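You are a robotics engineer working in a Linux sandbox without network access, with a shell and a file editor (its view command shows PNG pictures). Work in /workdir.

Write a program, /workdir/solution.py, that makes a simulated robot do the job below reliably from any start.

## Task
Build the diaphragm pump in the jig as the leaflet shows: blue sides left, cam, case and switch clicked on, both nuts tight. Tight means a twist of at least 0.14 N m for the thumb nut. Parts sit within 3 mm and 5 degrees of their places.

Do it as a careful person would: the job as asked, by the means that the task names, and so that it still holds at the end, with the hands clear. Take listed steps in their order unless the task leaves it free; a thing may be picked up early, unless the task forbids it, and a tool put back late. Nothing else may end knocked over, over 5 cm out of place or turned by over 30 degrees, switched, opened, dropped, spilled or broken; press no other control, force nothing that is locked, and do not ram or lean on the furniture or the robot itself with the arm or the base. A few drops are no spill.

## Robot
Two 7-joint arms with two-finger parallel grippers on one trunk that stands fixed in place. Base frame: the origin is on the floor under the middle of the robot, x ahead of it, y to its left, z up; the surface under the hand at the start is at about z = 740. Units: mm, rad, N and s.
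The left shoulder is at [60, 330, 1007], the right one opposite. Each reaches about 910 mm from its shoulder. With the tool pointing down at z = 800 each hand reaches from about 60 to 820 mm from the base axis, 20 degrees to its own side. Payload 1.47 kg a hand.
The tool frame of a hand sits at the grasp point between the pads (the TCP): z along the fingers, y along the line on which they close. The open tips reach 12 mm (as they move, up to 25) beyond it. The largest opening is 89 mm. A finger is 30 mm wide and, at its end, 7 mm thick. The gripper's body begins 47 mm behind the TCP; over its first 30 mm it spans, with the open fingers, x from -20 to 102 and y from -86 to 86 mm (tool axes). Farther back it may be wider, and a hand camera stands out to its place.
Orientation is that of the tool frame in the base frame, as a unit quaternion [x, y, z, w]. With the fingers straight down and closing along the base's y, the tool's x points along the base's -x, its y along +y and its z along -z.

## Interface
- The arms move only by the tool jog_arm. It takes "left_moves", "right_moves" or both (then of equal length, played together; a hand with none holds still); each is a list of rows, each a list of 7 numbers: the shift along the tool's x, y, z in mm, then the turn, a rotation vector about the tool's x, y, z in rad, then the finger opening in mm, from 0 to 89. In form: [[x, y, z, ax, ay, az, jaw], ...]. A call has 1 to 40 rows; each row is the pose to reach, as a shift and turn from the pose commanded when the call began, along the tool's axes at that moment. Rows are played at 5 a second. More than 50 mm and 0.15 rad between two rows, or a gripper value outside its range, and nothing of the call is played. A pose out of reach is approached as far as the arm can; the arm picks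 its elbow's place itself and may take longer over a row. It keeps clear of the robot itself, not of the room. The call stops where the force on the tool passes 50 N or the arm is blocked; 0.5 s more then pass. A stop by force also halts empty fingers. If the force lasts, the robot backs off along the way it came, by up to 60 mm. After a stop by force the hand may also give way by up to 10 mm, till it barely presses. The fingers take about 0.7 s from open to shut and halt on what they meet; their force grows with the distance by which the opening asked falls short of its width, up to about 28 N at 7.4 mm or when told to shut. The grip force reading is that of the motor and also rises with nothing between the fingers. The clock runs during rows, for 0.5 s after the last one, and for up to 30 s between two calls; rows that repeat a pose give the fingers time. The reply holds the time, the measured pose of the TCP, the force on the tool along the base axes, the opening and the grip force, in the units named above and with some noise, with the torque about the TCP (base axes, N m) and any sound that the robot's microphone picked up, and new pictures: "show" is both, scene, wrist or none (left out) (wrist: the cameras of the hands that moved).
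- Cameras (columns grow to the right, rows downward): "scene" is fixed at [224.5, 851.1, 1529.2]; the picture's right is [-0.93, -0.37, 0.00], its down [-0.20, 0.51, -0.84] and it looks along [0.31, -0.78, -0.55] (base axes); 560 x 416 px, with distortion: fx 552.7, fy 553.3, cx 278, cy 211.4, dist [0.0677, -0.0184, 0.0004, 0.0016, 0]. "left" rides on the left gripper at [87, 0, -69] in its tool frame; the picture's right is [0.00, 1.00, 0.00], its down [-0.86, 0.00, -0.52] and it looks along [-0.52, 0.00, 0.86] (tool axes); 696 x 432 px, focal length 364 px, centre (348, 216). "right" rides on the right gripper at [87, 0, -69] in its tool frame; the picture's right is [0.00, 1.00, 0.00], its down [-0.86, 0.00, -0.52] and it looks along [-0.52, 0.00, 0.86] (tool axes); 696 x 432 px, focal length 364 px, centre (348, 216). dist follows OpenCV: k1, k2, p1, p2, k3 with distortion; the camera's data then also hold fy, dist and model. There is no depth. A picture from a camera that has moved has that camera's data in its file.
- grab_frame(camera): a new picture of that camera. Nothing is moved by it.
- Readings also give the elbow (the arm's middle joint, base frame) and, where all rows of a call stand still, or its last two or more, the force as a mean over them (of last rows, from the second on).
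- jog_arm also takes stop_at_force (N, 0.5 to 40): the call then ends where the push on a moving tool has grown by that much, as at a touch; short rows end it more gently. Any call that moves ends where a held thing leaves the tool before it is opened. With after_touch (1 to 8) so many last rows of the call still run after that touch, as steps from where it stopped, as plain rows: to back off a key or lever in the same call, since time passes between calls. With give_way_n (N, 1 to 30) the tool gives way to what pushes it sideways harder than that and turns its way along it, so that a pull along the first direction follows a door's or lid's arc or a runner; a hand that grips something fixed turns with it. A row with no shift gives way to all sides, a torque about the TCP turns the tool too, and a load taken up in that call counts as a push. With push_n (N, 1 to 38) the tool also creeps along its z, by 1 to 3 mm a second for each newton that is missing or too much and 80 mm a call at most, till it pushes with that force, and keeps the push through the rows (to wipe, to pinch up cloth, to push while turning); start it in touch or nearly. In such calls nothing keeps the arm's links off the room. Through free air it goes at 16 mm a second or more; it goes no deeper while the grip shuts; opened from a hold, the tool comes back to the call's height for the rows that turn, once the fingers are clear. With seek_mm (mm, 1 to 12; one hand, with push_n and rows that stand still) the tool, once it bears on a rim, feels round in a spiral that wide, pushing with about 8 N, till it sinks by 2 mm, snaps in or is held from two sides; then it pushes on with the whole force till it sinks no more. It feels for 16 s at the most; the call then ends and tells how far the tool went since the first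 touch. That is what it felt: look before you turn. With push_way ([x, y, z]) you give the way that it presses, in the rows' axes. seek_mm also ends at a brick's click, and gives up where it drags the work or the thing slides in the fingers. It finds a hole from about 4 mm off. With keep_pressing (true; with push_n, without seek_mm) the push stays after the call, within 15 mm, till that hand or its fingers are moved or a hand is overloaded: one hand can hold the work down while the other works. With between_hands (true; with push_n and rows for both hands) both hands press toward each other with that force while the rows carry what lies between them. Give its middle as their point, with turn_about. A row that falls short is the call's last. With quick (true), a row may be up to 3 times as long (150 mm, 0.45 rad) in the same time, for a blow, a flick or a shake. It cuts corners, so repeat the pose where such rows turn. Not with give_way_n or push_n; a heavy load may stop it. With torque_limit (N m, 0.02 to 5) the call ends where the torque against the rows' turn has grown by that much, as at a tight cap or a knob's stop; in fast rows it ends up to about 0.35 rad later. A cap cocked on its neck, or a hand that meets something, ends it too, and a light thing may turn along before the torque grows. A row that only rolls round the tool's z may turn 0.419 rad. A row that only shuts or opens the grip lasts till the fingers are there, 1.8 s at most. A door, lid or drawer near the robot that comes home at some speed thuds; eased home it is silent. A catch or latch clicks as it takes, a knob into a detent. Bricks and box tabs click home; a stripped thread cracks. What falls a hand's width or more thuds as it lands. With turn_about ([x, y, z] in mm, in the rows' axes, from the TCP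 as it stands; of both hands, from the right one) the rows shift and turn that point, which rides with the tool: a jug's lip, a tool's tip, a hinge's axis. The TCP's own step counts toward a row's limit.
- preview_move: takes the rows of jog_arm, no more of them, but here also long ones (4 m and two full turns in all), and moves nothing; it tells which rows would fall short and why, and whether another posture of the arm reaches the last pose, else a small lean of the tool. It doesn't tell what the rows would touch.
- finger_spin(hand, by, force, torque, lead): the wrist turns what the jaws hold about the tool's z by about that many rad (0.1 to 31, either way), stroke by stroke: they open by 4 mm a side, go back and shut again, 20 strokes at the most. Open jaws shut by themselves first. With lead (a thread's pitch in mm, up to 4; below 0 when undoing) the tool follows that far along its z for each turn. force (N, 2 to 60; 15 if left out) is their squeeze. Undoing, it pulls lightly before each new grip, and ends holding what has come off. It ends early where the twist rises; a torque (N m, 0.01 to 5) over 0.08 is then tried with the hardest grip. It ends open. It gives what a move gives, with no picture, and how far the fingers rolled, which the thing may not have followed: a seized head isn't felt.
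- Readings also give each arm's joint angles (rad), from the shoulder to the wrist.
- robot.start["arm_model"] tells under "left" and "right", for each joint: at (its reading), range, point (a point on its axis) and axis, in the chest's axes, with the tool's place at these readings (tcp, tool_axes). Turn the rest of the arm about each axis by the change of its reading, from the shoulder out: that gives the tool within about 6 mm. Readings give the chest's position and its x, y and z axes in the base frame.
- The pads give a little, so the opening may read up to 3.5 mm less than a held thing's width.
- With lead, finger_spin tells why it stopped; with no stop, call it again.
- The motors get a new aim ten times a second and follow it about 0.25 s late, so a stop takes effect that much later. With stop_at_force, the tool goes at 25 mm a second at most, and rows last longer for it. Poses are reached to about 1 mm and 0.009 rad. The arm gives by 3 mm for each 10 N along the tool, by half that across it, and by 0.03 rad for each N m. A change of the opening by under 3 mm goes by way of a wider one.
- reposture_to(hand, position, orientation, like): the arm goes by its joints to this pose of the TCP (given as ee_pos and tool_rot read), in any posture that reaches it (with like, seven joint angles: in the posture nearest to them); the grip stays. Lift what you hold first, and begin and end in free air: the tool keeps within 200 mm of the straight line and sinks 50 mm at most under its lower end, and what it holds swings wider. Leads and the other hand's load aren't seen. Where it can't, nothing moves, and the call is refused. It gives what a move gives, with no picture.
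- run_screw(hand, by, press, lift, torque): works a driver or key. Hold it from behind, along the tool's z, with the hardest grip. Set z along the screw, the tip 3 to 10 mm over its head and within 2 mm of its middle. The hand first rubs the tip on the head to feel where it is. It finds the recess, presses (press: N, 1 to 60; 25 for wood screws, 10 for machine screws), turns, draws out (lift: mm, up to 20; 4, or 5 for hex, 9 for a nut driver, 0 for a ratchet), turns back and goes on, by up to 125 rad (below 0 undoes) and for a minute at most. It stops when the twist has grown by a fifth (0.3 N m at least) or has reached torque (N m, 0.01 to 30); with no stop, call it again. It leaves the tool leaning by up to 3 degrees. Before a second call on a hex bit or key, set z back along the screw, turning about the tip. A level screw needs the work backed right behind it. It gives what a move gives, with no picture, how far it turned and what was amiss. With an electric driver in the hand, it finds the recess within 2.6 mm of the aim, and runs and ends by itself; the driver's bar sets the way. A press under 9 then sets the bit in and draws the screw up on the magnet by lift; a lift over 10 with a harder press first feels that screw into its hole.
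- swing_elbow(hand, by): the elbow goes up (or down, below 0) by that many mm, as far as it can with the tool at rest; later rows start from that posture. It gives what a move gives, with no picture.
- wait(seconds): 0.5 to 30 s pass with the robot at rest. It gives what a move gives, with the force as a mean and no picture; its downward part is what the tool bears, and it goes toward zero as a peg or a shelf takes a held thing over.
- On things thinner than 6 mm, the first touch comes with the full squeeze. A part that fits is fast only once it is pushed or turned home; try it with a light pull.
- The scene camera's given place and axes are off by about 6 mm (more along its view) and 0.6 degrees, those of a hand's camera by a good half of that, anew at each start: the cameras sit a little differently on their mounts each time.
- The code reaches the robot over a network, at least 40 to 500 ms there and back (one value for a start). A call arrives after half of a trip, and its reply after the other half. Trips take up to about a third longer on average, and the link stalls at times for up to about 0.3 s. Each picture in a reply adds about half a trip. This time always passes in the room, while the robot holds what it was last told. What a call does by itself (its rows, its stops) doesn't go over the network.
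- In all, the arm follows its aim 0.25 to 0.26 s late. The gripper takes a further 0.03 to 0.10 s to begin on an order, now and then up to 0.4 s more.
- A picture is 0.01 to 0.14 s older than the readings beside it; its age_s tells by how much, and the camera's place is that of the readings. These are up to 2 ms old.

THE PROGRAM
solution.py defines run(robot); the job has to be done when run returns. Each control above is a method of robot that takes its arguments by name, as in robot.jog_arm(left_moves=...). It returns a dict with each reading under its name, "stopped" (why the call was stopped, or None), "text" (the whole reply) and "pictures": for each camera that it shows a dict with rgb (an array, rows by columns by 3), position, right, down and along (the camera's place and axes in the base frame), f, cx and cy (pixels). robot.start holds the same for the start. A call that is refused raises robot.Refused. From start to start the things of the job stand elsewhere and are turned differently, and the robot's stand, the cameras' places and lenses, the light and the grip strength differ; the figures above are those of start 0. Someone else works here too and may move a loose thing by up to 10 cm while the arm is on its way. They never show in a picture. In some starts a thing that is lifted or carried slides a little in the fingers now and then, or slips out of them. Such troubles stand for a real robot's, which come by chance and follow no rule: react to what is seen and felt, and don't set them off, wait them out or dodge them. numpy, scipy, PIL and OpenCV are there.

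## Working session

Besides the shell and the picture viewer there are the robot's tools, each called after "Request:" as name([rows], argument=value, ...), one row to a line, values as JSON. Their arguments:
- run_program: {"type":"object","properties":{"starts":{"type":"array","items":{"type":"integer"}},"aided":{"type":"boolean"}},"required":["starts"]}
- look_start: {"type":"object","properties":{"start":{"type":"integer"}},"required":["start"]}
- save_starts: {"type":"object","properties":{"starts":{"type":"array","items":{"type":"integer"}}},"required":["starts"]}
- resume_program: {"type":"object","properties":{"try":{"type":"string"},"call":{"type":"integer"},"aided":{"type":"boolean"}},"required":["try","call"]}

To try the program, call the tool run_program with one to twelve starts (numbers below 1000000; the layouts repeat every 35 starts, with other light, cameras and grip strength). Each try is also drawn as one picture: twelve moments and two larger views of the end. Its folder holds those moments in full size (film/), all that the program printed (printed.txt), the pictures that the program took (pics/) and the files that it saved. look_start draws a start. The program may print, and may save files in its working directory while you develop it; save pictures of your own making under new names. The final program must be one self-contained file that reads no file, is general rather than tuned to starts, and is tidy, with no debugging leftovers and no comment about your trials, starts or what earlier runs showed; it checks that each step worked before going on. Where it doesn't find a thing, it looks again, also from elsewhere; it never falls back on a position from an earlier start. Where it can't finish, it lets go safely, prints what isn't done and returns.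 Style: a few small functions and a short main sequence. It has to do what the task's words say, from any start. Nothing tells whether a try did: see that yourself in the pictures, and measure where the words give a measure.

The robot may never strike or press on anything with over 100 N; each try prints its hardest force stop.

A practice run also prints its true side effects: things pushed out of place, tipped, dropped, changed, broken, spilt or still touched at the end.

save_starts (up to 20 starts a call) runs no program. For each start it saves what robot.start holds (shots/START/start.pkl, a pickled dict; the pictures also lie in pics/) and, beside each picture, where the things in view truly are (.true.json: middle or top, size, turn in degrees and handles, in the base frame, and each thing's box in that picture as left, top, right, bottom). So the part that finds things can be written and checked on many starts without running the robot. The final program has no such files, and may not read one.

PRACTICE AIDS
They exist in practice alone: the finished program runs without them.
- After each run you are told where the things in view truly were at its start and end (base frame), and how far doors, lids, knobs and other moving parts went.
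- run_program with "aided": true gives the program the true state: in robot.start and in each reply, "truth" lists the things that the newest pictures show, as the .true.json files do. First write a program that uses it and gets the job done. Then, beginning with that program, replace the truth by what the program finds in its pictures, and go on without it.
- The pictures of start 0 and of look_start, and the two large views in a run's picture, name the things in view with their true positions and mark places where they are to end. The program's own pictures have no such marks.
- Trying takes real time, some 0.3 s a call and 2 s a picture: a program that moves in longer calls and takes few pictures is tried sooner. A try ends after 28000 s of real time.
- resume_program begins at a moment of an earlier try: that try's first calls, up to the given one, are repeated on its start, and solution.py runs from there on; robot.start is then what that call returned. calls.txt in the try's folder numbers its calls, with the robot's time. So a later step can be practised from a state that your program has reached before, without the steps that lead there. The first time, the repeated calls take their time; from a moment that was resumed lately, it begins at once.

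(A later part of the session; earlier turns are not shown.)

```bash
cd /workdir && ls . src dev && wc -l src/* dev/*.py && cat dev/b.sh
```

```text
.:
__pycache__
dev
pics
runs
shots
solution.py
src
start0
view

dev:
b.sh
base.py
c1.py
cal7.pkl
drops.py
edge.py
est.py
harness.py
he0_left.pkl
he0_right.pkl
hook.py
j1.py
j2.py
lg.sh
lib.py
logv.py
mont.py
mv.py
rs.py
sm.sh
t1.py
t2.py
t3.py
t4.py
t5.py
t6.py
t7.py
t8.py
t9.py
v1.py
v2.py
v3.py
v4.py
v5.py
v6.py
vc.py
x0.py
x1.py
x_drop.py
x_lean.py
x_right.py
xlib.py

src:
a_model.py
b_see.py
c_hand.py
d_bench.py
e_plan.py
f_work.py
   312 src/a_model.py
   258 src/b_see.py
   176 src/c_hand.py
   156 src/d_bench.py
   123 src/e_plan.py
   336 src/f_work.py
    42 dev/base.py
    37 dev/c1.py
    20 dev/drops.py
    58 dev/edge.py
    55 dev/est.py
    85 dev/harness.py
    20 dev/hook.py
    18 dev/j1.py
    41 dev/j2.py
    18 dev/lib.py
    10 dev/logv.py
    12 dev/mont.py
     3 dev/mv.py
    15 dev/rs.py
    26 dev/t1.py
    15 dev/t2.py
     8 dev/t3.py
     4 dev/t4.py
    22 dev/t5.py
    11 dev/t6.py
    14 dev/t7.py
    27 dev/t8.py
    17 dev/t9.py
    13 dev/v1.py
    11 dev/v2.py
    24 dev/v3.py
    20 dev/v4.py
    14 dev/v5.py
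    13 dev/v6.py
     8 dev/vc.py
    20 dev/x0.py
    13 dev/x1.py
    37 dev/x_drop.py
    24 dev/x_lean.py
    42 dev/x_right.py
    67 dev/xlib.py
  2245 total
#!/bin/sh
cd /workdir; cat src/a_model.py src/b_see.py src/c_hand.py src/d_bench.py src/e_plan.py src/f_work.py dev/harness.py dev/hook.py "$@" > solution.py; python -m py_compile solution.py
```

```bash
cd /workdir && cat src/a_model.py
```

```text
"""Builds the diaphragm pump in its jig, as the leaflet shows. Units: mm, rad, N.

A pose is a 4 x 4 matrix. A part's frame sits in the middle of its underside; in the built
pump all frames are parallel to the jig's, whose y axis points to the blue side.
"""
from contextlib import suppress
from copy import copy
from dataclasses import dataclass, field, replace
from functools import cache, cached_property
from itertools import pairwise, product

import cv2
import numpy as np
from numpy.linalg import inv, norm
from scipy.optimize import least_squares
from scipy.spatial.transform import Rotation

TABLE = 740.0
TURN = 2 * np.pi
QUARTER = TURN / 4
FLIP = np.diag([-1.0, 1.0, -1.0, 1.0])          # turns an upright frame into a tool that points down


class Trouble(Exception):
    """A step did not work out, but may be tried again."""


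class Stuck(Exception):
    """The job can't be finished."""


# ---------------------------------------------------------------- geometry

def pose(x=0.0, y=0.0, z=0.0, yaw=0.0):
    return twist([x, y, z, 0, 0, yaw])


def twist(step):
    """The pose given by a shift and a rotation vector."""
    matrix = np.eye(4)
    matrix[:3, :3] = cv2.Rodrigues(np.array(step[3:], float))[0]
    matrix[:3, 3] = step[:3]
    return matrix


def untwist(matrix):
    return np.r_[matrix[:3, 3], Rotation.from_matrix(matrix[:3, :3]).as_rotvec()]


def apply(matrix, points):
    points = np.asarray(points)
    return (points.reshape(-1, 3) @ matrix[:3, :3].T + matrix[:3, 3]).reshape(points.shape)


def yaw_of(matrix):
    return np.arctan2(-matrix[0, 1], matrix[1, 1])


def tilt_of(matrix):
    return np.arccos(min(1.0, abs(matrix[2, 2])))


def apart(one, other):
    """The level distance between two poses."""
    return norm(one[:2, 3] - other[:2, 3])


def raised(matrix, by):
    return pose(z=by) @ matrix


def grid(*axes):
    return np.stack(np.meshgrid(*axes, indexing="ij"), -1).reshape(-1, len(axes))


def ring(radius, z, centre=(0, 0), count=24):
    angles = (np.arange(count) + 0.5) * TURN / count
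    return np.c_[centre[0] + radius * np.cos(angles), centre[1] + radius * np.sin(angles), np.full(count, z)]


def oblong(half_x, half_y, z, corner=0.5, count=64):
    """The outline of a rectangle with round corners."""
    rays = ring(1, 0, count=count)[:, :2]
    half = np.array([half_x, half_y])
    points = rays / np.abs(rays / half).max(1, keepdims=True)
    core = np.clip(points, corner - half, half - corner)
    return np.c_[core + corner * (points - core) / norm(points - core, axis=1, keepdims=True), np.full(count, z)]


def flatted(radius, half, z, count=48):
    """The outline of a disc with two flats that face along x."""
    points = ring(radius, z, count=count)
    points[:, :2] *= np.minimum(1, half / np.abs(points[:, :1]))
    return points


def edges(*loops):
    """Pairs of a point and the direction of the outline there, without the sharp corners."""
    pairs = []
    for loop in loops:
        ahead, behind = np.roll(loop, -1, 0) - loop, loop - np.roll(loop, 1, 0)
        ahead, behind = (v / norm(v, axis=1, keepdims=True) for v in (ahead, behind))
        pairs.append(np.stack([loop, ahead + behind], 1)[(ahead * behind).sum(1) > 0.84])
    return np.concatenate(pairs)


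def turned(colour, *profile, centre=(0, 0)):
    """The bands (colour, loop, next loop) of a round body; its profile (radius, z) runs out, up and in."""
    return [(colour, ring(*one, centre), ring(*other, centre)) for one, other in pairwise(profile)]


def block(colour, top, low=0.0):
    """The bands of an upright block with this top rim."""
    bottom, middle = top * (1, 1, 0) + (0, 0, low), top.mean(0) * (1, 1, 0)
    loops = (bottom * (0, 0, 1) + middle, bottom, top, top * (0, 0, 1) + middle)
    return [(colour, one, other) for one, other in pairwise(loops)]


def tip_reach(opening):
    """How far the finger tips stand beyond the TCP."""
    return np.sqrt(55 ** 2 - (opening / 2 - 9) ** 2) - 29.7


def spots(z, *places):
    return np.array([(x, y, z) for x, y in places], float)


# ---------------------------------------------------------------- the parts

STUDS = ((-19, 19), (19, -19))
BLUE_POCKET, RED_POCKET = (0, 11), (0, -11)
FREE_CORNERS = ((19, 19), (-19, -19))


@dataclass(frozen=True)
class Grip:
    """A way to hold a part: the fingers close along its y axis turned by the angle."""
    angle: float
    width: float
    low: float                      # height of the finger tips over the part's underside
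    aside: float = 0.0              # shift of the fingers along their own breadth

    def tool(self, lean=0.0):
        """The tool's pose in the part's frame; a lean tips it over the fingers' lower corner."""
        corner = -15 * np.sign(lean)
        tipped = twist([corner + np.clip(30 * lean, -10, 10), 0, 0, 0, -lean, 0]) @ pose(-corner, 0, tip_reach(self.width))
        return pose(yaw=self.angle) @ pose(self.aside, 0, self.low) @ tipped @ FLIP


def both_ways(angles, width, low, aside=0.0):
    """Each grip with the camera on the one side and on the other."""
    return [Grip(angle + flip, width, low, aside * np.cos(flip)) for angle in angles for flip in (0, np.pi)]


@dataclass(eq=False)
class Kind:
    """What one sort of part looks like, and how it can be carried."""
    name: str
    symmetry: int                   # turns that look alike; 0 for a round part
    outline: np.ndarray             # the rim of its main top face
    waist: float                    # the height at which its widest stretch begins
    bands: list                     # its whole surface; the first band has the main colour
    marks: list                     # (colour, points) on its top; the first set looks alike at any turn
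    edges: np.ndarray               # sharp lines, for the exact pose
    grips: list = field(default_factory=list)

    @property
    def height(self):
        return self.outline[0, 2]

    @property
    def colour(self):
        return self.bands[0][0]

    @cached_property
    def points(self):
        return np.concatenate([loop for _, *loops in self.bands for loop in loops])

    @property
    def radius(self):
        return norm(self.points[:, :2], axis=1).max()

    @property
    def middle(self):
        return np.array([0, 0, (self.waist + self.height) / 2])

    @property
    def tipping(self):
        """The tilt at which it falls over."""
        reaches = norm(self.points[self.points[:, 2] == 0], axis=1)
        return np.arctan2(reaches[reaches > 1].min(), self.middle[2])

    @property
    def turns(self):
        count = self.symmetry or 32
        return [pose(yaw=TURN * k / count) for k in range(count)]

    @cached_property
    def skin(self):
        """Patches of the surface: their colours, places, and normals times areas. Markings count threefold."""
        patches = []
        for colour, one, other in self.bands:
            rows = int(7 * norm(other - one, axis=1).max() / self.radius) + 1
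            for share in (np.arange(rows) + 0.5) / rows:
                loop = one + share * (other - one)
                areas = np.cross(np.roll(loop, -1, 0) - np.roll(loop, 1, 0), other - one) / (2 * rows)
                patches += zip([colour] * len(loop), loop, areas * (1 if colour == self.colour else 3))
        return [np.array(column) for column in zip(*patches)]


def square(colour, height):
    return block(colour, oblong(26, 26, height, 5, 40))


def plate(name, symmetry, height, bands, marks, lines=(), grips=both_ways((0, QUARTER), 52, 3)):
    outline = oblong(26, 26, height, 5)
    holes = [ring(2.9, height, stud, 14) for stud in STUDS]
    return Kind(name, symmetry, outline, 0, bands, marks, edges(outline, *holes, *lines), grips)


def valve(name, colour):
    bands = (turned(colour, (0, 0), (7, 0), (7, 3.3)) + turned("black", (7, 3.3), (7, 4.7))
             + turned(colour, (7, 4.7), (7, 16), (4, 16)) + turned("black", (4, 16), (0, 16)))
    marks = [("dark", ring(1.8, 16, count=4)), (colour, ring(5.7, 14.5, count=12))]
    return Kind(name, 0, ring(7, 16), 0, bands, marks, edges(ring(4, 16)), [Grip(0, 14, 4)])


def brass(name, radius, height, bore, *hub):
    bands = turned("brass", (0, 0), *hub, (radius, height), (0, height))
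    marks = [("brass", ring(bore + 2, height, count=8)), ("brass", ring(radius - 2, height, count=12))]
    lines = edges(ring(radius, height, count=32), ring(bore, height, count=16))
    return Kind(name, 0, ring(radius, height), hub[-1][1], bands, marks, lines, [Grip(0, round(2 * radius), 2.5)])


JIG = Kind(
    "jig", 1, oblong(36, 58, 6), 0,
    block("light", oblong(36, 58, 6)) + block("light", oblong(30, 34, 30), 6) + block("light", oblong(31, 52, 10), 6)
    + block("blue", oblong(14, 10, 6.1) + (0, 46, 0), 6) + block("red", oblong(14, 10, 6.1) - (0, 46, 0), 6),
    [("light", ring(24, 30, count=12)), ("blue", oblong(10, 4, 6, count=8) + (0, 50, 0)),
     ("red", oblong(10, 4, 6, count=8) - (0, 50, 0)), ("light", oblong(27, 31, 30, count=24))],
    edges(oblong(30.1, 34.1, 30), oblong(36, 57.9, 6), flatted(18.4, 15.4, 30),
          oblong(14, 10, 6, count=40) + (0, 46, 0), oblong(14, 10, 6, count=40) - (0, 46, 0)))
MOTOR = Kind(
    "motor", 2, flatted(18, 15, 50), 0,
    block("light", flatted(18, 15, 50, 32)) + [("black", flatted(18, 15, 2.5, 32), flatted(18, 15, 7.5, 32))]
    + turned("light", (6.5, 50), (6.5, 53), (2, 53), (2, 64)),
    [("light", ring(10, 50, count=8)), ("light", flatted(16, 13, 50, 24))],
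    edges(flatted(18, 14.9, 49.3), ring(6.5, 53)), both_ways([QUARTER], 30, 30) + both_ways([0], 36, 30))
CAM = brass("cam", 8, 11, 1.9, (8, 0))
CASE = Kind(
    "crank case", 2, oblong(26, 26, 20.3, 5), 0,
    square("dark", 20.3) + [band for stud in STUDS for band in turned("light", (2.5, 20.3), (2.5, 71), centre=stud)],
    [("dark", ring(22, 20, count=12)),
     *(("light", np.array([(*stud, z) for z in (32, 42, 52, 62)])) for stud in STUDS),
     ("dark", oblong(24, 24, 20, 5, 24))],
    edges(oblong(26, 26, 20.3, 5), ring(19.8, 20.3, count=32)), both_ways((0, QUARTER), 52, 9))
WOBBLE = Kind(
    "wobble plate", 0, ring(17, 17), 8,
    turned("orange", (0, 0), (12, 0), (12, 5), (17, 8), (17, 17), (0, 17)) + turned("light", (13, 17), (9, 17)),
    [("orange", ring(4, 17, count=6)), ("orange", ring(15, 17, count=16))],
    edges(ring(17, 16, count=48)), [Grip(0, 34, 7)])
HOLDER = plate(
    "diaphragm holder", 2, 14, square("light", 14) + turned("dark", (20, 14), (0, 14)),
    [("dark", ring(17.5, 14, count=12)), ("light", oblong(23.5, 23.5, 14, 2, 24)),
     ("light", spots(14, *FREE_CORNERS))], [ring(20.2, 14, count=40)])
VALVE_PLATE = plate(
    "valve plate", 1, 12,
    square("light", 12) + turned("blue", (10, 12), (7, 12), centre=BLUE_POCKET) + turned("red", (10, 12), (7, 12), centre=RED_POCKET),
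    [("light", ring(23.5, 12, count=12)), ("blue", ring(8.6, 12, BLUE_POCKET, 8)),
     ("red", ring(8.6, 12, RED_POCKET, 8)), ("light", oblong(23.5, 23.5, 12, 2, 24))],
    [ring(10, 12, pocket) for pocket in (BLUE_POCKET, RED_POCKET)])
BLUE_VALVE = valve("blue inlet valve", "blue")
RED_VALVE = valve("red outlet valve", "red")
HEAD = plate(
    "pump head", 1, 16,
    square("dark", 16) + turned("dark", (5, 16), (5, 23), (0, 23))
    + block("blue", oblong(6, 8.5, 14, count=12) + (0, 34.5, 0), 2) + block("red", oblong(6, 8.5, 14, count=12) - (0, 34.5, 0), 2),
    [("dark", ring(14, 16, count=12)), ("blue", spots(11, (0, 36), (0, 39), (0, 41))),
     ("red", spots(11, (0, -36), (0, -39), (0, -41))), ("dark", oblong(24, 24, 16, 5, 24))],
    grips=both_ways([QUARTER], 52, 3) + both_ways((0, np.pi), 52, 3, 25))
NUT = brass("thumb nut", 10.8, 14, 2.7, (5.5, 0), (5.5, 4), (10.8, 4))
SWITCH = Kind(
    "pressure switch", 0, ring(11, 22), 0,
    turned("green", (0, 0), (11, 0), (11, 22), (7, 27), (3.5, 27)) + turned("light", (3.5, 27), (0, 27)),
    [("light", ring(1.5, 26.5, count=4)), ("green", ring(6.5, 26, count=12))],
    edges(ring(3.5, 26.6)), [Grip(0, 22, 6)])


@dataclass(eq=False)
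class Step:
    """One picture of the leaflet: a part, its seat in the jig's frame and the grips that fit there."""
    kind: Kind
    seat: np.ndarray
    entry: float                    # how far over its seat the part first meets the pump
    grips: list
    clicks: bool = False


ANY_ANGLE = np.arange(4) * QUARTER / 2
STEPS = [
    Step(MOTOR, pose(z=6), 24, MOTOR.grips[:2]),
    Step(CAM, pose(z=59), 11, both_ways(ANY_ANGLE, 16, 2.5), clicks=True),
    Step(CASE, pose(z=50), 20, CASE.grips, clicks=True),
    Step(WOBBLE, pose(z=64), 7, both_ways([-QUARTER / 2], 34, 9.5)),
    Step(HOLDER, pose(z=70), 51, HOLDER.grips),
    Step(VALVE_PLATE, pose(z=84), 37, VALVE_PLATE.grips),
    Step(BLUE_VALVE, pose(*BLUE_POCKET, 90), 6, both_ways([0.7], 14, 8.8, 11)),
    Step(RED_VALVE, pose(*RED_POCKET, 90), 6, both_ways([0.7], 14, 8.8, -11)),
    Step(HEAD, pose(z=96), 25, HEAD.grips[:2]),
    *(Step(NUT, pose(*stud, 112), 9, both_ways(ANY_ANGLE, 22, 7)) for stud in STUDS),
    Step(SWITCH, pose(z=112), 7, both_ways([-QUARTER / 2], 22, 6), clicks=True),
]
```

```bash
cd /workdir && cat src/b_see.py
```

```text
# ---------------------------------------------------------------- seeing

# Each colour as (brightness, red over green, blue over green), in logs, against the green mat.
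COLOURS = {
    "mat": [(0, 0, 0), (-0.6, 0.02, 0.02), (0.35, 0.08, 0.05)],
    "light": [(0.65, 0.31, 0.17), (1.0, 0.31, 0.15)],
    "dark": [(-0.15, 0.32, 0.17), (-0.7, 0.3, 0.17)],
    "red": [(0, 1.1, 0.07), (0.4, 0.85, 0.15)],
    "blue": [(0.1, -0.1, 0.65), (0.5, 0.05, 0.5)],
    "orange": [(0.55, 0.74, -0.45)],
    "brass": [(0.2, 0.55, -0.7), (0.7, 0.45, -0.3)],
    "green": [(0.35, -0.18, -0.22)],
}


def disc(radius):
    return cv2.getStructuringElement(cv2.MORPH_ELLIPSE, (2 * radius + 1,) * 2)


def colour_shares(rgb):
    """For each colour, a map of how surely each pixel has it."""
    logs = np.log(cv2.GaussianBlur(rgb.astype(np.float32), (0, 0), 0.6) + 8)
    tone = np.dstack([logs.mean(2), logs[..., 0] - logs[..., 1], logs[..., 2] - logs[..., 1]])
    greenish = (tone[..., 1] < -0.15) & (tone[..., 2] < 0.08)
    if greenish.any():
        tone -= np.median(tone[greenish], axis=0)
    gaps = np.array([np.min([((tone - np.float32(sample)) ** 2) @ np.float32([0.12, 1, 1]) for sample in samples], 0)
                     for samples in COLOURS.values()])
    shares = np.exp((gaps.min(0) - gaps) / 0.02)
    return dict(zip(COLOURS, np.float16(shares / shares.sum(0))))


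class View:
    """A hand camera's picture, with the pose that the tool had."""

    def __init__(self, picture, tool, mount, opening):
        self.rgb = picture["rgb"]
        self.focal, self.centre = picture["f"], np.array([picture["cx"], picture["cy"]]) - 0.5
        self.tool, self.mount = tool, mount
        self.clear = np.ones(self.rgb.shape[:2], np.uint8)
        self.colours = colour_shares(self.rgb)
        self.hide([apply(tool, grid((-16, 16), side * (opening / 2 + np.array([-1, outer])), (-60, tip_reach(opening) - short)))
                   for side in (-1, 1) for outer, short in ((9, -0.5), (30, 38))])

    @property
    def eye(self):
        return (self.tool @ self.mount)[:3, 3]

    def project(self, points, mount=None):
        seen = apply(inv(self.tool @ (self.mount if mount is None else mount)), points)
        return seen[..., :2] / np.maximum(seen[..., 2:], 1) * self.focal + self.centre

    def hull(self, points):
        return cv2.convexHull(np.int32(self.project(points)))

    def hide(self, bodies):
        """Leaves out the parts of the picture that some bodies cover."""
        self.clear = self.clear.copy()
        for points in bodies:
            cv2.fillConvexPoly(self.clear, self.hull(points), 0)
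        self.colours = {colour: share * self.clear for colour, share in self.colours.items()}
        return self

    def sample(self, layer, points):
        """A map's values at points of the room; nought outside the picture."""
        column, row = np.moveaxis(np.rint(self.project(points)).astype(int), -1, 0)
        inside = (row >= 0) & (row < layer.shape[0]) & (column >= 0) & (column < layer.shape[1])
        return np.float32(layer[row * inside, column * inside] * inside)


def laid_out(points, places):
    """The points of a part for each of many places (x, y, yaw)."""
    cos, sin = np.cos(places[:, 2:]), np.sin(places[:, 2:])
    x, y = points[:, 0], points[:, 1]
    return np.stack([places[:, :1] + cos * x - sin * y, places[:, 1:2] + sin * x + cos * y,
                     np.broadcast_to(points[:, 2] + TABLE, (len(places), len(points)))], -1)


def likeness(view, kind, places):
    """How well the colours fit the part at each place, from 0 to 1."""
    score = np.ones(len(places))
    for colour, points in kind.marks:
        live = score > 0.06
        score[live] *= view.sample(view.colours[colour], laid_out(points, places[live])).mean(1)
    live = score > 0.06
    rim = kind.outline[::2] * (1, 1, 0)
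    around = laid_out(rim * (1 + 2.5 / norm(rim, axis=1, keepdims=True)), places[live])
    outward = around[..., :2] - places[live, None, :2]
    around[..., 2] += kind.height * ((outward * (view.eye[:2] - around[..., :2])).sum(-1) < 0)
    score[live] *= view.sample(view.clear - view.colours[kind.marks[-1][0]], around).mean(1) ** 2
    return score * live


def detect(view, kind, places, count=1):
    """The best few (likeness, pose) of a part that stands on the table at one of the places (x, y)."""
    places = np.c_[places, np.zeros(len(places))]
    colour, points = kind.marks[0]
    for probes, least in ((points[:1], 0.05), (points[::3], 0.2), (points, 0.45)):
        places = places[view.sample(view.colours[colour], laid_out(probes, places)).mean(1) > least]
    beyond = ring(kind.radius + 6, kind.height, count=12)
    places = places[view.sample(view.colours[colour], laid_out(beyond, places)).mean(1) < 0.55]
    yaws = np.arange(0, TURN / kind.symmetry, 0.1) if kind.symmetry else [0.0]
    scores = np.array([likeness(view, kind, places + (0, 0, yaw)) for yaw in yaws])
    places[:, 2], scores = np.take(yaws, scores.argmax(0)), scores.max(0)
    shifts = np.linspace(-2, 2, 7)
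    fine = grid(shifts, shifts, np.linspace(-0.1, 0.1, 9) if kind.symmetry else [0])
    found = []
    while len(found) < count and scores.any():
        best = places[scores.argmax()]
        near = likeness(view, kind, best + fine)
        x, y, yaw = np.average(best + fine, 0, (near / near.max()) ** 20)
        found.append((near.max(), pose(x, y, TABLE, yaw)))
        scores[norm(places[:, :2] - best[:2], axis=1) < kind.radius] = 0
    return found


def trace(view, mount, lines, reach):
    """Looks across each expected edge for the real one: its pixels, normals and whether it showed."""
    pixels = view.project(lines[:, 0], mount)
    along = view.project(lines[:, 0] + 0.01 * lines[:, 1], mount) - pixels
    along /= norm(along, axis=1, keepdims=True) + 1e-12
    across = along[:, ::-1] * (1, -1)
    steps = np.arange(-reach - 1, reach + 1.01, 0.25)
    cuts = [np.float32(pixels[:, None] + across[:, None] * steps[:, None] + along[:, None] * by) for by in (-1, 0, 1)]
    profile = np.mean([cv2.remap(np.float32(view.rgb), cut, None, cv2.INTER_CUBIC) for cut in cuts], 0)
    slope, steps = norm(profile[:, 6:] - profile[:, :-6], axis=2), steps[3:-3]
    peak = (slope * np.exp(-0.5 * (steps / reach) ** 2))[:, 1:-1].argmax(1) + 1
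    before, top, after = (slope[np.arange(len(peak)), peak + by] for by in (-1, 0, 1))
    offset = steps[peak] + 0.25 * np.clip(0.5 * (after - before) / np.maximum(2 * top - before - after, 1e-6), -1, 1)
    clear = cv2.remap(view.clear, cuts[1], None, cv2.INTER_NEAREST).all(1)
    showed = (top > 4 + 0.08 * profile.mean((1, 2))) & (top >= np.maximum(before, after))
    return pixels + across * offset[:, None], across, clear & showed, clear


def fit(views, lines, guess, spread, mount_spread=None, reaches=(4, 3, 2, 1.5)):
    """Moves a guessed pose (and the camera's mount, if asked) till the edges lie on the pictures'.

    The spreads tell how far off each of the six coordinates may be. Returns the pose, the mount
    and the share of the unhidden edges that were met.
    """
    scale = np.r_[spread, () if mount_spread is None else mount_spread]

    def state(values):
        moved = values * scale
        part = guess @ twist(moved[:6])
        mount = views[0].mount if mount_spread is None else views[0].mount @ twist(moved[6:])
        return part, mount

    def misses(values):
        part, mount = state(values)
        points = apply(part, lines[:, 0])
        return np.concatenate([((view.project(points, mount) - pixels) * across).sum(1)[showed]
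                               for view, (pixels, across, showed, _) in zip(views, traces)])

    def softened(values):
        miss = misses(values)
        return np.r_[np.sign(miss) * soft * np.sqrt(np.log1p((miss / soft) ** 2)), 0.5 * values]

    values = np.zeros(len(scale))
    for reach in reaches:
        part, mount = state(values)
        placed = np.stack([apply(part, lines[:, 0]), lines[:, 1] @ part[:3, :3].T], 1)
        traces, soft = [trace(view, mount, placed, reach) for view in views], reach / 4
        values = least_squares(softened, values, max_nfev=12).x
    met = (np.abs(misses(values)) < 0.8).sum() / max(8, sum(clear.sum() for *_, clear in traces))
    return (*state(values), met)


def spread(kind, shift, height, tilt):
    """How far off a guessed pose may be, for fit."""
    return [shift, shift, height, tilt, tilt, 0.05 if kind.symmetry else 1e-6]


def bareness(views, kind, place):
    """How much bare mat the pictures show where a part should be."""
    top = apply(place, ring(0.6 * kind.radius, kind.height))
    return max(view.sample(view.colours["mat"], top).mean() for view in views)


def find(views, kind, places):
    """The pose at which both the colours and the edges show a part standing on the table, or None."""
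    best, found = 0.2, None
    for view in views:
        for alike, guess in detect(view, kind, places, 2):
            if alike > max(best, 0.35) and bareness(views, kind, guess) < 0.5:
                place, _, met = fit([view], kind.edges, guess, spread(kind, 1.5, 0.1, 0.001), reaches=(3, 2, 1.5))
                if alike * met > best:
                    best, found = alike * met, pose(*place[:2, 3], TABLE, yaw_of(place))
    return found


def evidence(view, kind, things):
    """For each colour of a part, a map of where it shows with no known thing to explain it; mat counts against."""
    shares = {colour: np.float32(share) for colour, share in view.colours.items()}
    brightness = np.log(view.rgb.max(2) + np.float32(8))
    shares["black"] = np.clip(cv2.morphologyEx(brightness, cv2.MORPH_BLACKHAT, disc(14)) / 0.7, 0, 1) * view.clear
    shares["orange"] = shares["brass"] = shares["orange"] + shares["brass"]
    for other, place in things:
        for colour, *loops in other.bands:
            cv2.fillConvexPoly(shares[colour], view.hull(apply(place, np.concatenate(loops))), 0)
    mat = cv2.dilate(shares["mat"], disc(1))
    main = shares[kind.colour] * (1 - mat)
    return {colour: shares[colour] * (1 - mat) - main / 4 for colour, *_ in kind.bands} | {kind.colour: main - mat}


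def cover(views, maps, kind, turns, shifts):
    """For each of many poses: the evidence under the part's surface, and the share of its main colour that shows."""
    colours, points, areas = kind.skin
    points, areas = points @ turns.transpose(0, 2, 1) + shifts[:, None], areas @ turns.transpose(0, 2, 1)
    gains = dict.fromkeys(maps[0], 0)
    main_area = 0
    for view, layers in zip(views, maps):
        sight = view.eye - shifts
        seen = np.maximum(0, areas @ (sight / norm(sight, axis=1, keepdims=True))[..., None])[..., 0]
        main_area += seen[:, colours == kind.colour].sum(1)
        for colour, layer in layers.items():
            gains[colour] += (seen[:, colours == colour] * view.sample(layer, points[:, colours == colour])).sum(1)
    return sum(gains.values()) / len(views), gains[kind.colour] / main_area


def attitude(views, maps, kind, foot):
    """The likeliest pose of a part that lies anyhow at a spot, and the share of its main colour that shows there."""
    random = np.random.default_rng(0)

    def climb(turns, middles, schedule):
        for size, brood, count in schedule:
            parents = np.repeat(np.arange(len(turns)), brood)
            wide = size * (np.arange(len(parents)) % brood > 0)[:, None]
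            outer, inner = (Rotation.from_rotvec(random.normal(0, wide * axes)) for axes in ((0.15, 0.15, 1), (0, 0, 0.5)))
            turns, middles = outer * turns[parents] * inner, middles[parents] + random.normal(0, wide * kind.radius * (0.8, 0.8))
            axes = turns.as_matrix()
            shifts = np.c_[middles - (axes @ kind.middle)[:, :2], foot[2] - (axes[:, 2] @ kind.points.T).min(1)]
            score, share = cover(views, maps, kind, axes, shifts)
            score -= kind.radius ** 2 * (np.abs(axes[:, 2, 2]) * norm(axes[:, :2, 2], axis=1) - 0.03 * axes[:, 2, 2])
            keep = score.reshape(-1, brood).argmax(1) + np.arange(0, len(parents), brood)
            keep = keep[np.argsort(-score[keep])[:count]]
            turns, middles = turns[keep], middles[keep]
        return turns, middles, twist([*shifts[keep[0]], *turns[0].as_rotvec()]), share[keep[0]]

    starts = grid(np.arange(24) / 24, (0, 1 / 18, 1 / 4, 1 / 3, 1 / 2), np.arange(4 if kind.symmetry else 1) / 8)
    turns, middles, *_ = climb(Rotation.from_euler("ZYZ", starts * TURN), np.tile(foot[:2], (len(starts), 1)),
                               [(0.3, 4, 160), (0.25, 6, 80), (0.2, 8, 40), (0.15, 10, 20), (0.1, 12, 4)])
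    flips = Rotation.from_euler("YZ", grid((0, 1 / 2), np.arange(4) / 4) * TURN)
    return climb(Rotation.concatenate([turn * flips for turn in turns]), np.repeat(middles, len(flips), 0),
                 [(size, 10, 32) for size in np.geomspace(0.15, 0.02, 9)])[2:]


def slide(before, after, outline):
    """By how many rows a held part has moved between two pictures, and how alike it looks there."""
    mask = np.zeros_like(before.clear)
    cv2.fillConvexPoly(mask, before.hull(outline), 1)
    rows, columns = np.nonzero((cv2.dilate(mask, np.ones((5, 5))) & before.clear)[:-25])
    first, second = (np.tanh(norm(cv2.Sobel(np.log(cv2.GaussianBlur(np.float32(view.rgb), (0, 0), 0.8) + 20), -1, 0, 1), axis=2) / 0.8)
                     for view in (before, after))
    scores = [np.corrcoef(first[rows, columns], second[rows + by, columns])[0, 1] for by in range(-25, 26)]
    return np.argmax(scores) - 25, max(scores)
```

```bash
cd /workdir && cat src/c_hand.py src/d_bench.py
```

```text
# ---------------------------------------------------------------- the hands

WRIST_BACK, WRIST_ASIDE, ARM_REACH = 246.8, 76.0, 645.0
MOST_SLACK = 440.0                              # with more of its length left over the arm folds up
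ROLL_RANGE = (0.1, TURN - 1.2)                  # the wrist's free turn, from the arm's heading
ELBOW_OUT = [-1.2, 0.8, 1.5, 2.1, -0.8, 1.1, -2.4]


class Hand:
    """One arm with its gripper and camera."""

    def __init__(self, robot, side):
        self.robot, self.side, self.sign = robot, side, 1 if side == "left" else -1
        start = robot.start
        self.shoulder = np.add(start["chest position"], start["arm_model"][side]["point"][0])
        self.heard = []
        self.note(start)
        self.aim, self.opening = self.tool, 89.0
        self.given_mount = inv(self.tool) @ self.camera_of(start["pictures"][side])
        self.mount = self.given_mount

    @staticmethod
    def camera_of(picture):
        camera = pose(*picture["position"])
        camera[:3, :3] = Rotation.from_matrix(np.c_[picture["right"], picture["down"], picture["along"]]).as_matrix()
        return camera

    def note(self, reply):
        self.reply, self.width = reply, reply[self.side + "_width"]
        self.tool = pose(*reply[self.side + "_ee_pos"])
        self.tool[:3, :3] = Rotation.from_quat(reply[self.side + "_tool_rot"]).as_matrix()
        self.heard += [word for word in ("snap", "pop") if word in str(reply.get("heard"))]

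    def heading(self, place):
        return np.arctan2(place[1] - self.shoulder[1], place[0] - self.shoulder[0])

    def roll(self, tool):
        """The wrist's turn for a tool pose; 0 has the camera on the shoulder's side."""
        return (self.sign * (yaw_of(tool) - self.heading(tool[:2, 3])) + 0.6) % TURN - 0.6

    def upright(self, place, roll):
        return pose(*place, self.heading(place) + self.sign * roll) @ FLIP

    def leaned(self, tool, lean, pivot=None):
        """The pose with the fingers leaning away from the shoulder."""
        heading, pivot = self.heading(tool[:2, 3]), tool[:3, 3] if pivot is None else pivot
        return twist([*pivot, lean * np.sin(heading), -lean * np.cos(heading), 0]) @ pose(*-pivot) @ tool

    def slack(self, tool):
        """How much of the arm's length is left over at a pose."""
        to_wrist = apply(inv(tool), self.shoulder) + (0, 0, WRIST_BACK)
        return ARM_REACH - np.hypot(to_wrist[2], norm(to_wrist[:2]) - WRIST_ASIDE)

    def strain(self, tool):
        """How awkward a pose is for the arm; infinite if it can't be taken."""
        roll, slack, camera_height = self.roll(tool), self.slack(tool), apply(tool, (104, 0, -47))[2]
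        if not ROLL_RANGE[0] < roll < ROLL_RANGE[1] or not 4 < slack < MOST_SLACK or camera_height < TABLE + 15:
            return np.inf
        return 0.2 * abs(roll - 1.5) + 20 / slack + 20 / (MOST_SLACK - slack) + 5 * tilt_of(tool)

    def within_reach(self, tool):
        """The pose, leaned as little as the arm's length allows."""
        for lean in np.arange(0, 0.8, 0.01):
            if self.slack(self.leaned(tool, lean)) > 3:
                break
        return self.leaned(tool, lean)

    def play(self, poses, opening=None, **options):
        """Moves through the poses, a row each; tells why it stopped, or None."""
        self.opening = self.opening if opening is None else float(np.clip(opening, 0, 89))
        for first in range(0, len(poses), 40):
            part = poses[first:first + 40]
            rows = [[*untwist(inv(self.aim) @ goal).tolist(), self.opening] for goal in part]
            self.note(self.robot.jog_arm(**{self.side + "_moves": rows}, **options))
            error = untwist(inv(part[-1]) @ self.tool)
            lost = self.reply["stopped"] or "push_n" in options or norm(error[:3]) > 4 or norm(error[3:]) > 0.03
            self.aim = self.tool if lost else part[-1] @ twist(0.3 * error)
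            if self.reply["stopped"]:
                break
        return self.reply["stopped"]

    def line(self, goal, step=25.0):
        """Poses on the straight way from here to the goal."""
        change = untwist(inv(self.aim) @ goal)
        count = int(max(norm(change[:3]) / step, norm(change[3:]) / 0.1)) + 1
        return [self.aim @ twist(change * (k + 1) / count) for k in range(count)]

    def way(self, goal, height):
        """Poses that rise to the height, cross over with the wrist in its range, and sink to the goal."""
        ends = [self.aim, goal]
        places, rolls = np.array([end[:3, 3] for end in ends]), [self.roll(end) for end in ends]
        tilts = np.array([untwist(end @ inv(self.upright(place, roll)))[3:] for end, place, roll in zip(ends, places, rolls)])
        height = max(height, *places[:, 2])
        poses = []
        for (z0, z1), (s0, s1) in (((places[0, 2], height), (0, 0)), ((height, height), (0, 1)), ((height, places[1, 2]), (1, 1))):
            rows = max(abs(z1 - z0), (s1 - s0) * max(apart(*ends), 300 * abs(rolls[1] - rolls[0]), 400 * norm(tilts[1] - tilts[0]))) / 28
            for share in (1 - np.cos(np.linspace(0, np.pi, int(rows + 1.9))[1:])) / 2:
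                s = s0 + share * (s1 - s0)
                place = np.r_[(places[0] + s * (places[1] - places[0]))[:2], z0 + share * (z1 - z0)]
                tool = self.upright(place, rolls[0] + s * (rolls[1] - rolls[0]))
                tool[:3, :3] = twist([0, 0, 0, *(tilts[0] + s * (tilts[1] - tilts[0]))])[:3, :3] @ tool[:3, :3]
                poses.append(self.within_reach(tool))
        return poses + [goal]

    def travel(self, goal, height=0.0, opening=None):
        poses = self.way(goal, height)
        steps = []
        for before, after in zip([self.aim] + poses, poses):
            change = untwist(inv(before) @ after)
            count = int(max(norm(change[:3]) / 48, norm(change[3:]) / 0.14)) + 1
            steps += [before @ twist(change * (k + 1) / count) for k in range(count)]
        if self.play(steps + [goal], opening):
            raise Trouble(f"the {self.side} hand was stopped on its way")
        self.settle(goal, 3)

    def settle(self, goal, within=0.5):
        """Corrects what is left between the tool and the goal."""
        for _ in range(4):
            error = untwist(inv(goal) @ self.tool)
            if norm(error[:3]) < within and norm(error[3:]) < 0.02 * within:
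                return
            self.aim = self.tool
            self.play(self.line(goal, 10) + [goal])
        if norm(error[:3]) > 5 or norm(error[3:]) > 0.06:
            raise Trouble(f"the {self.side} hand did not get where it was going")

    def lower(self, goal, force):
        """Goes to the goal slowly; tells whether something held it up well before."""
        return bool(self.play(self.line(goal, 4) + [goal], stop_at_force=force)) and self.tool[2, 3] > goal[2, 3] + 1.5

    def rise(self, by):
        self.play(self.line(self.within_reach(raised(self.aim, by)), 12))

    def set_opening(self, opening):
        self.play([self.aim] * 4, opening)

    def holds(self, width=None):
        """Whether the fingers squeeze something, of this width if one is given."""
        squeezing = self.reply[self.side + "_grasp_force"] > 10 and self.width > self.opening + 2
        return squeezing and (width is None or abs(self.width - width) < 3 + 0.12 * width)

    def look(self):
        self.note(self.robot.wait(seconds=0.5))
        picture = self.robot.grab_frame(camera=self.side)["pictures"][self.side]
        tool = self.tool.copy()
        tool[:3, :3] = (self.camera_of(picture) @ inv(self.given_mount))[:3, :3]
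        return View(picture, tool, self.mount, self.width)

    def facing(self, target, distance, roll, lean=0.0):
        """The pose from which the camera looks at the target."""
        for extra in sorted(np.arange(-0.6, 0.8, 0.02), key=abs):
            tool = self.leaned(self.upright(target, roll), lean + extra)
            tool[:3, 3] += target - apply(tool @ self.mount, (0, 0, distance))
            if 3 < self.slack(tool) < MOST_SLACK - 60:
                break
        return tool

    @property
    def rest(self):
        return pose(380, 390 * self.sign, 960, self.sign * 0.5) @ FLIP

    @property
    def twisted(self):
        """Whether the arm has left the posture with the elbow out."""
        joints = self.reply[self.side + "_joint angles"]
        return not (0.7 < joints[2] < 2.4 and -2.95 < joints[4] < -0.3 and joints[5] > 0.3)

    def unfold(self):
        """Goes to the resting place with the elbow out, from where the whole table is reached."""
        if self.tool[2, 3] < self.rest[2, 3]:
            self.rise(self.rest[2, 3] - self.tool[2, 3])
        self.note(self.robot.reposture_to(hand=self.side, position=self.rest[:3, 3].tolist(), like=ELBOW_OUT,
                                          orientation=Rotation.from_matrix(self.rest[:3, :3]).as_quat().tolist()))
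        self.aim = self.tool


# ---------------------------------------------------------------- the bench

CORNER, SIZE = np.array([220, -520]), (760, 1040)       # the map's first cell and its extent, a cell a millimetre
BOLDEST_FIRST = (HOLDER, VALVE_PLATE, HEAD, CASE, MOTOR, WOBBLE, SWITCH, CAM, NUT, BLUE_VALVE, RED_VALVE)


def cells(points):
    """The map's rows and columns for points of the room."""
    index = np.clip(np.rint(points[..., :2] - CORNER).astype(int), 0, np.subtract(SIZE, 1))
    return index[..., 0], index[..., 1]


@cache
def gripper_points(opening, width):
    """Points on the lower side of gripper and wrist, from the opening down to the width, in the tool's frame."""
    tip, inner, outer = tip_reach(width), width / 2 + 2, opening / 2
    paired = [((-15, inner, tip - 40), (15, outer + 8.5, tip)), ((-12, inner, tip - 60), (12, outer + 18, tip - 38)),
              ((-20, 0, -47), (20, outer + 42, -47)), ((20, 0, -47), (104, 24, -47)), ((-42, 0, -77), (42, 55, -77)),
              ((-55, 0, -200), (-55, 50, -100)), ((-100, 0, -290), (-100, 110, -235))]
    points = np.concatenate([grid(*(np.linspace(a, b, int(np.ceil((b - a) / 5)) + 1) for a, b in zip(*box))) for box in paired])
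    return np.r_[points, points * (1, -1, 1)]


class Bench:
    """What is known of the table: the jig, the pump so far, the loose parts and what is in the way."""

    def __init__(self):
        self.jig = self.pump = None                     # the pump has a little play in the jig
        self.built, self.loose = [], {step: None for step in STEPS}
        self.standing = set()                           # the loose parts that are known to stand upright
        self.mat, self.slopes = np.zeros(SIZE, bool), np.zeros(SIZE, np.float32)

    def things(self, without=None):
        """(kind, pose) of all that stands on the table."""
        loose = [(step.kind, place) for step, place in self.loose.items() if step is not without and place is not None]
        return [(JIG, self.jig), *((step.kind, self.pump @ step.seat) for step in self.built), *loose]

    def chart(self, views):
        """Maps the bare mat. Wide things beside it, like the leaflet, are taken to rise steeply from their rims."""
        ground = grid(*(first + np.arange(0, size, 2) + 0.5 for first, size in zip(CORNER, SIZE)), [TABLE])
        seen = np.max([view.sample(view.colours["mat"], ground) for view in views], 0).reshape(SIZE[0] // 2, -1) > 0.6
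        _, labels, sizes, _ = cv2.connectedComponentsWithStats(cv2.morphologyEx(np.uint8(seen), cv2.MORPH_OPEN, disc(1)))
        other = np.uint8(labels != 1 + sizes[1:, cv2.CC_STAT_AREA].argmax())
        wide = other & cv2.dilate(cv2.morphologyEx(other, cv2.MORPH_OPEN, disc(25)), disc(11))
        wide, other = (cv2.resize(mask, SIZE[::-1], interpolation=cv2.INTER_NEAREST) for mask in (wide, other))
        self.mat = other == 0
        self.slopes = (10 + 1.7 * cv2.distanceTransform(wide, cv2.DIST_L2, 5)) * wide

    def heights(self, things):
        """The map of how high things stand over the table."""
        heights, bands = np.zeros(SIZE, np.float32), []
        for kind, place in things:
            bands += [apply(place, np.r_[one, other]) for _, one, other in kind.bands]
        for band in sorted(bands, key=lambda band: band[:, 2].max()):
            cv2.fillConvexPoly(heights, cv2.convexHull(np.int32(np.c_[cells(band)[::-1]])), band[:, 2].max() - TABLE)
        return np.maximum(heights, self.slopes)

    def gauge(self, without):
        """A function that tells how many millimetres, up to eight, some points keep from the other things."""
        heights, layers = self.heights(self.things(without)), []
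        heights[heights == 0] = -100
        for margin in range(1, 9):
            heights = cv2.dilate(heights, disc(1) if margin % 2 else np.ones((3, 3)))
            layers.append(TABLE + heights + margin)
        layers = np.dstack(layers)
        return lambda points: (points[:, 2:] > layers[cells(points)]).all(0).sum()

    def free_spots(self, step):
        """Places of bare mat between the jig and the robot, the roomiest first."""
        free = self.mat & (self.heights(self.things(step)) == 0)
        room = cv2.distanceTransform(np.uint8(free), cv2.DIST_L2, 5) - step.kind.radius
        places = self.jig[:2, 3] + grid(np.arange(-280, -40, 20), np.arange(-260, 180, 20))
        places = places[room[cells(places)] > 20]
        worth = np.minimum(room[cells(places)], 60) - 0.1 * norm(places - self.jig[:2, 3] + (180, 60), axis=1)
        return [pose(x, y, TABLE) for x, y in places[np.argsort(-worth)]]

    def top_between(self, start, goal):
        """The height of the tallest thing near the straight way between two poses."""
        way = np.linspace(start[:2, 3], goal[:2, 3], 30)
        near = [(kind, place) for kind, place in self.things()
                if norm(way - place[:2, 3], axis=1).min() < kind.radius + 110]
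        return max([TABLE + 30] + [apply(place, kind.points)[:, 2].max() for kind, place in near])

    def places(self, kind, things, around=None, radius=None):
        """The spots of the table at which a part could stand."""
        places = grid(*(first + np.arange(0, size, 3 if kind.symmetry else 1.5) for first, size in zip(CORNER, SIZE)))
        if around is not None:
            places = places[norm(places - around[:2, 3], axis=1) < radius]
        return places[cv2.dilate(np.uint8(self.heights(things) > 0), disc(4))[cells(places)] == 0]

    def masked(self, views):
        """The pictures without the pump, whose parts look like loose ones."""
        pump = [apply(place, kind.points * (1.05, 1.05, 1)) for kind, place in self.things()[1:1 + len(self.built)]]
        return [copy(view).hide(pump) for view in views] if pump else views

    def put(self, step, place, standing=False):
        """Notes where a loose part is; None if that is not known."""
        self.loose[step] = place
        self.standing = self.standing | {step} if standing else self.standing - {step}

    def update(self, views):
        """Forgets the places at which the pictures show bare mat, and looks for the parts that have none."""
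        views = self.masked(views)
        for step, place in self.loose.items():
            if place is not None and bareness(views, step.kind, place) > 0.75:
                self.put(step, None)
        for step in sorted(self.loose, key=lambda step: BOLDEST_FIRST.index(step.kind)):
            if self.loose[step] is None:
                self.loose[step] = self.find(step, views)

    def find(self, step, views, around=None, radius=None):
        """The pose of a loose part that stands in the pictures, or None."""
        return find(views, step.kind, self.places(step.kind, self.things(step), around, radius))

    def blots(self, step, views, around=None, radius=None):
        """The few spots, on the table or on top of things, that show most of a part's colour with nothing to explain it."""
        kind, things = step.kind, self.things(step)
        feet = grid(*(first + np.arange(0, size, 2) for first, size in zip(CORNER, SIZE))).reshape(SIZE[0] // 2, -1, 2)
        feet = np.dstack([feet, TABLE + cv2.erode(self.heights(things), disc(3))[::2, ::2]])
        middles = feet + (0, 0, (kind.radius + kind.height) / 3)
        shown, sights = 0, 0.5
        for view in views:
            behind = view.eye + (middles - view.eye) * (view.eye[2] - TABLE) / np.maximum(view.eye[2] - middles[..., 2:], 1)
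            sight = view.sample(view.clear, middles) * (self.slopes[cells(behind)] == 0)
            shown += sight * view.sample(evidence(view, kind, things)[kind.colour].clip(0), middles)
            sights += sight
        shown *= (self.slopes[::2, ::2] == 0) / sights
        score = cv2.GaussianBlur(shown, (0, 0), kind.radius / 4) - cv2.GaussianBlur(shown, (0, 0), kind.radius)
        if around is not None:
            score *= norm(feet[..., :2] - around[:2, 3], axis=2) < radius
        found = []
        while len(found) < 3 and score.max() > 0.08:
            foot = feet[np.unravel_index(score.argmax(), score.shape)]
            trace_("blot", foot, score.max())
            found.append(pose(*foot))
            score *= norm(feet[..., :2] - foot[:2], axis=2) > kind.radius + 20
        return found

    def study(self, step, views, guess):
        """Notes how a part stands or lies near a spot that the pictures show from all sides, if it is there."""
        kind, masked = step.kind, self.masked(views)
        self.put(step, None)
        place = self.find(step, masked, guess, 40)
        if place is not None:
            place, _, met = fit(masked, kind.edges, place, spread(kind, 1.5, 0.1, 0.001), reaches=(3, 2, 1.5))
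            trace_("study upright", untwist(place), met)
            if met > 0.35:
                self.put(step, pose(*place[:2, 3], TABLE, yaw_of(place)), standing=True)
                return
        for blot in self.blots(step, views, guess, 50)[:1]:
            place, share = attitude(views, [evidence(view, kind, self.things()) for view in views], kind, blot[:3, 3])
            trace_("study fallen", place[:3, 3], place[:3, 2], share)
            if share > 0.22:
                self.put(step, place)
```

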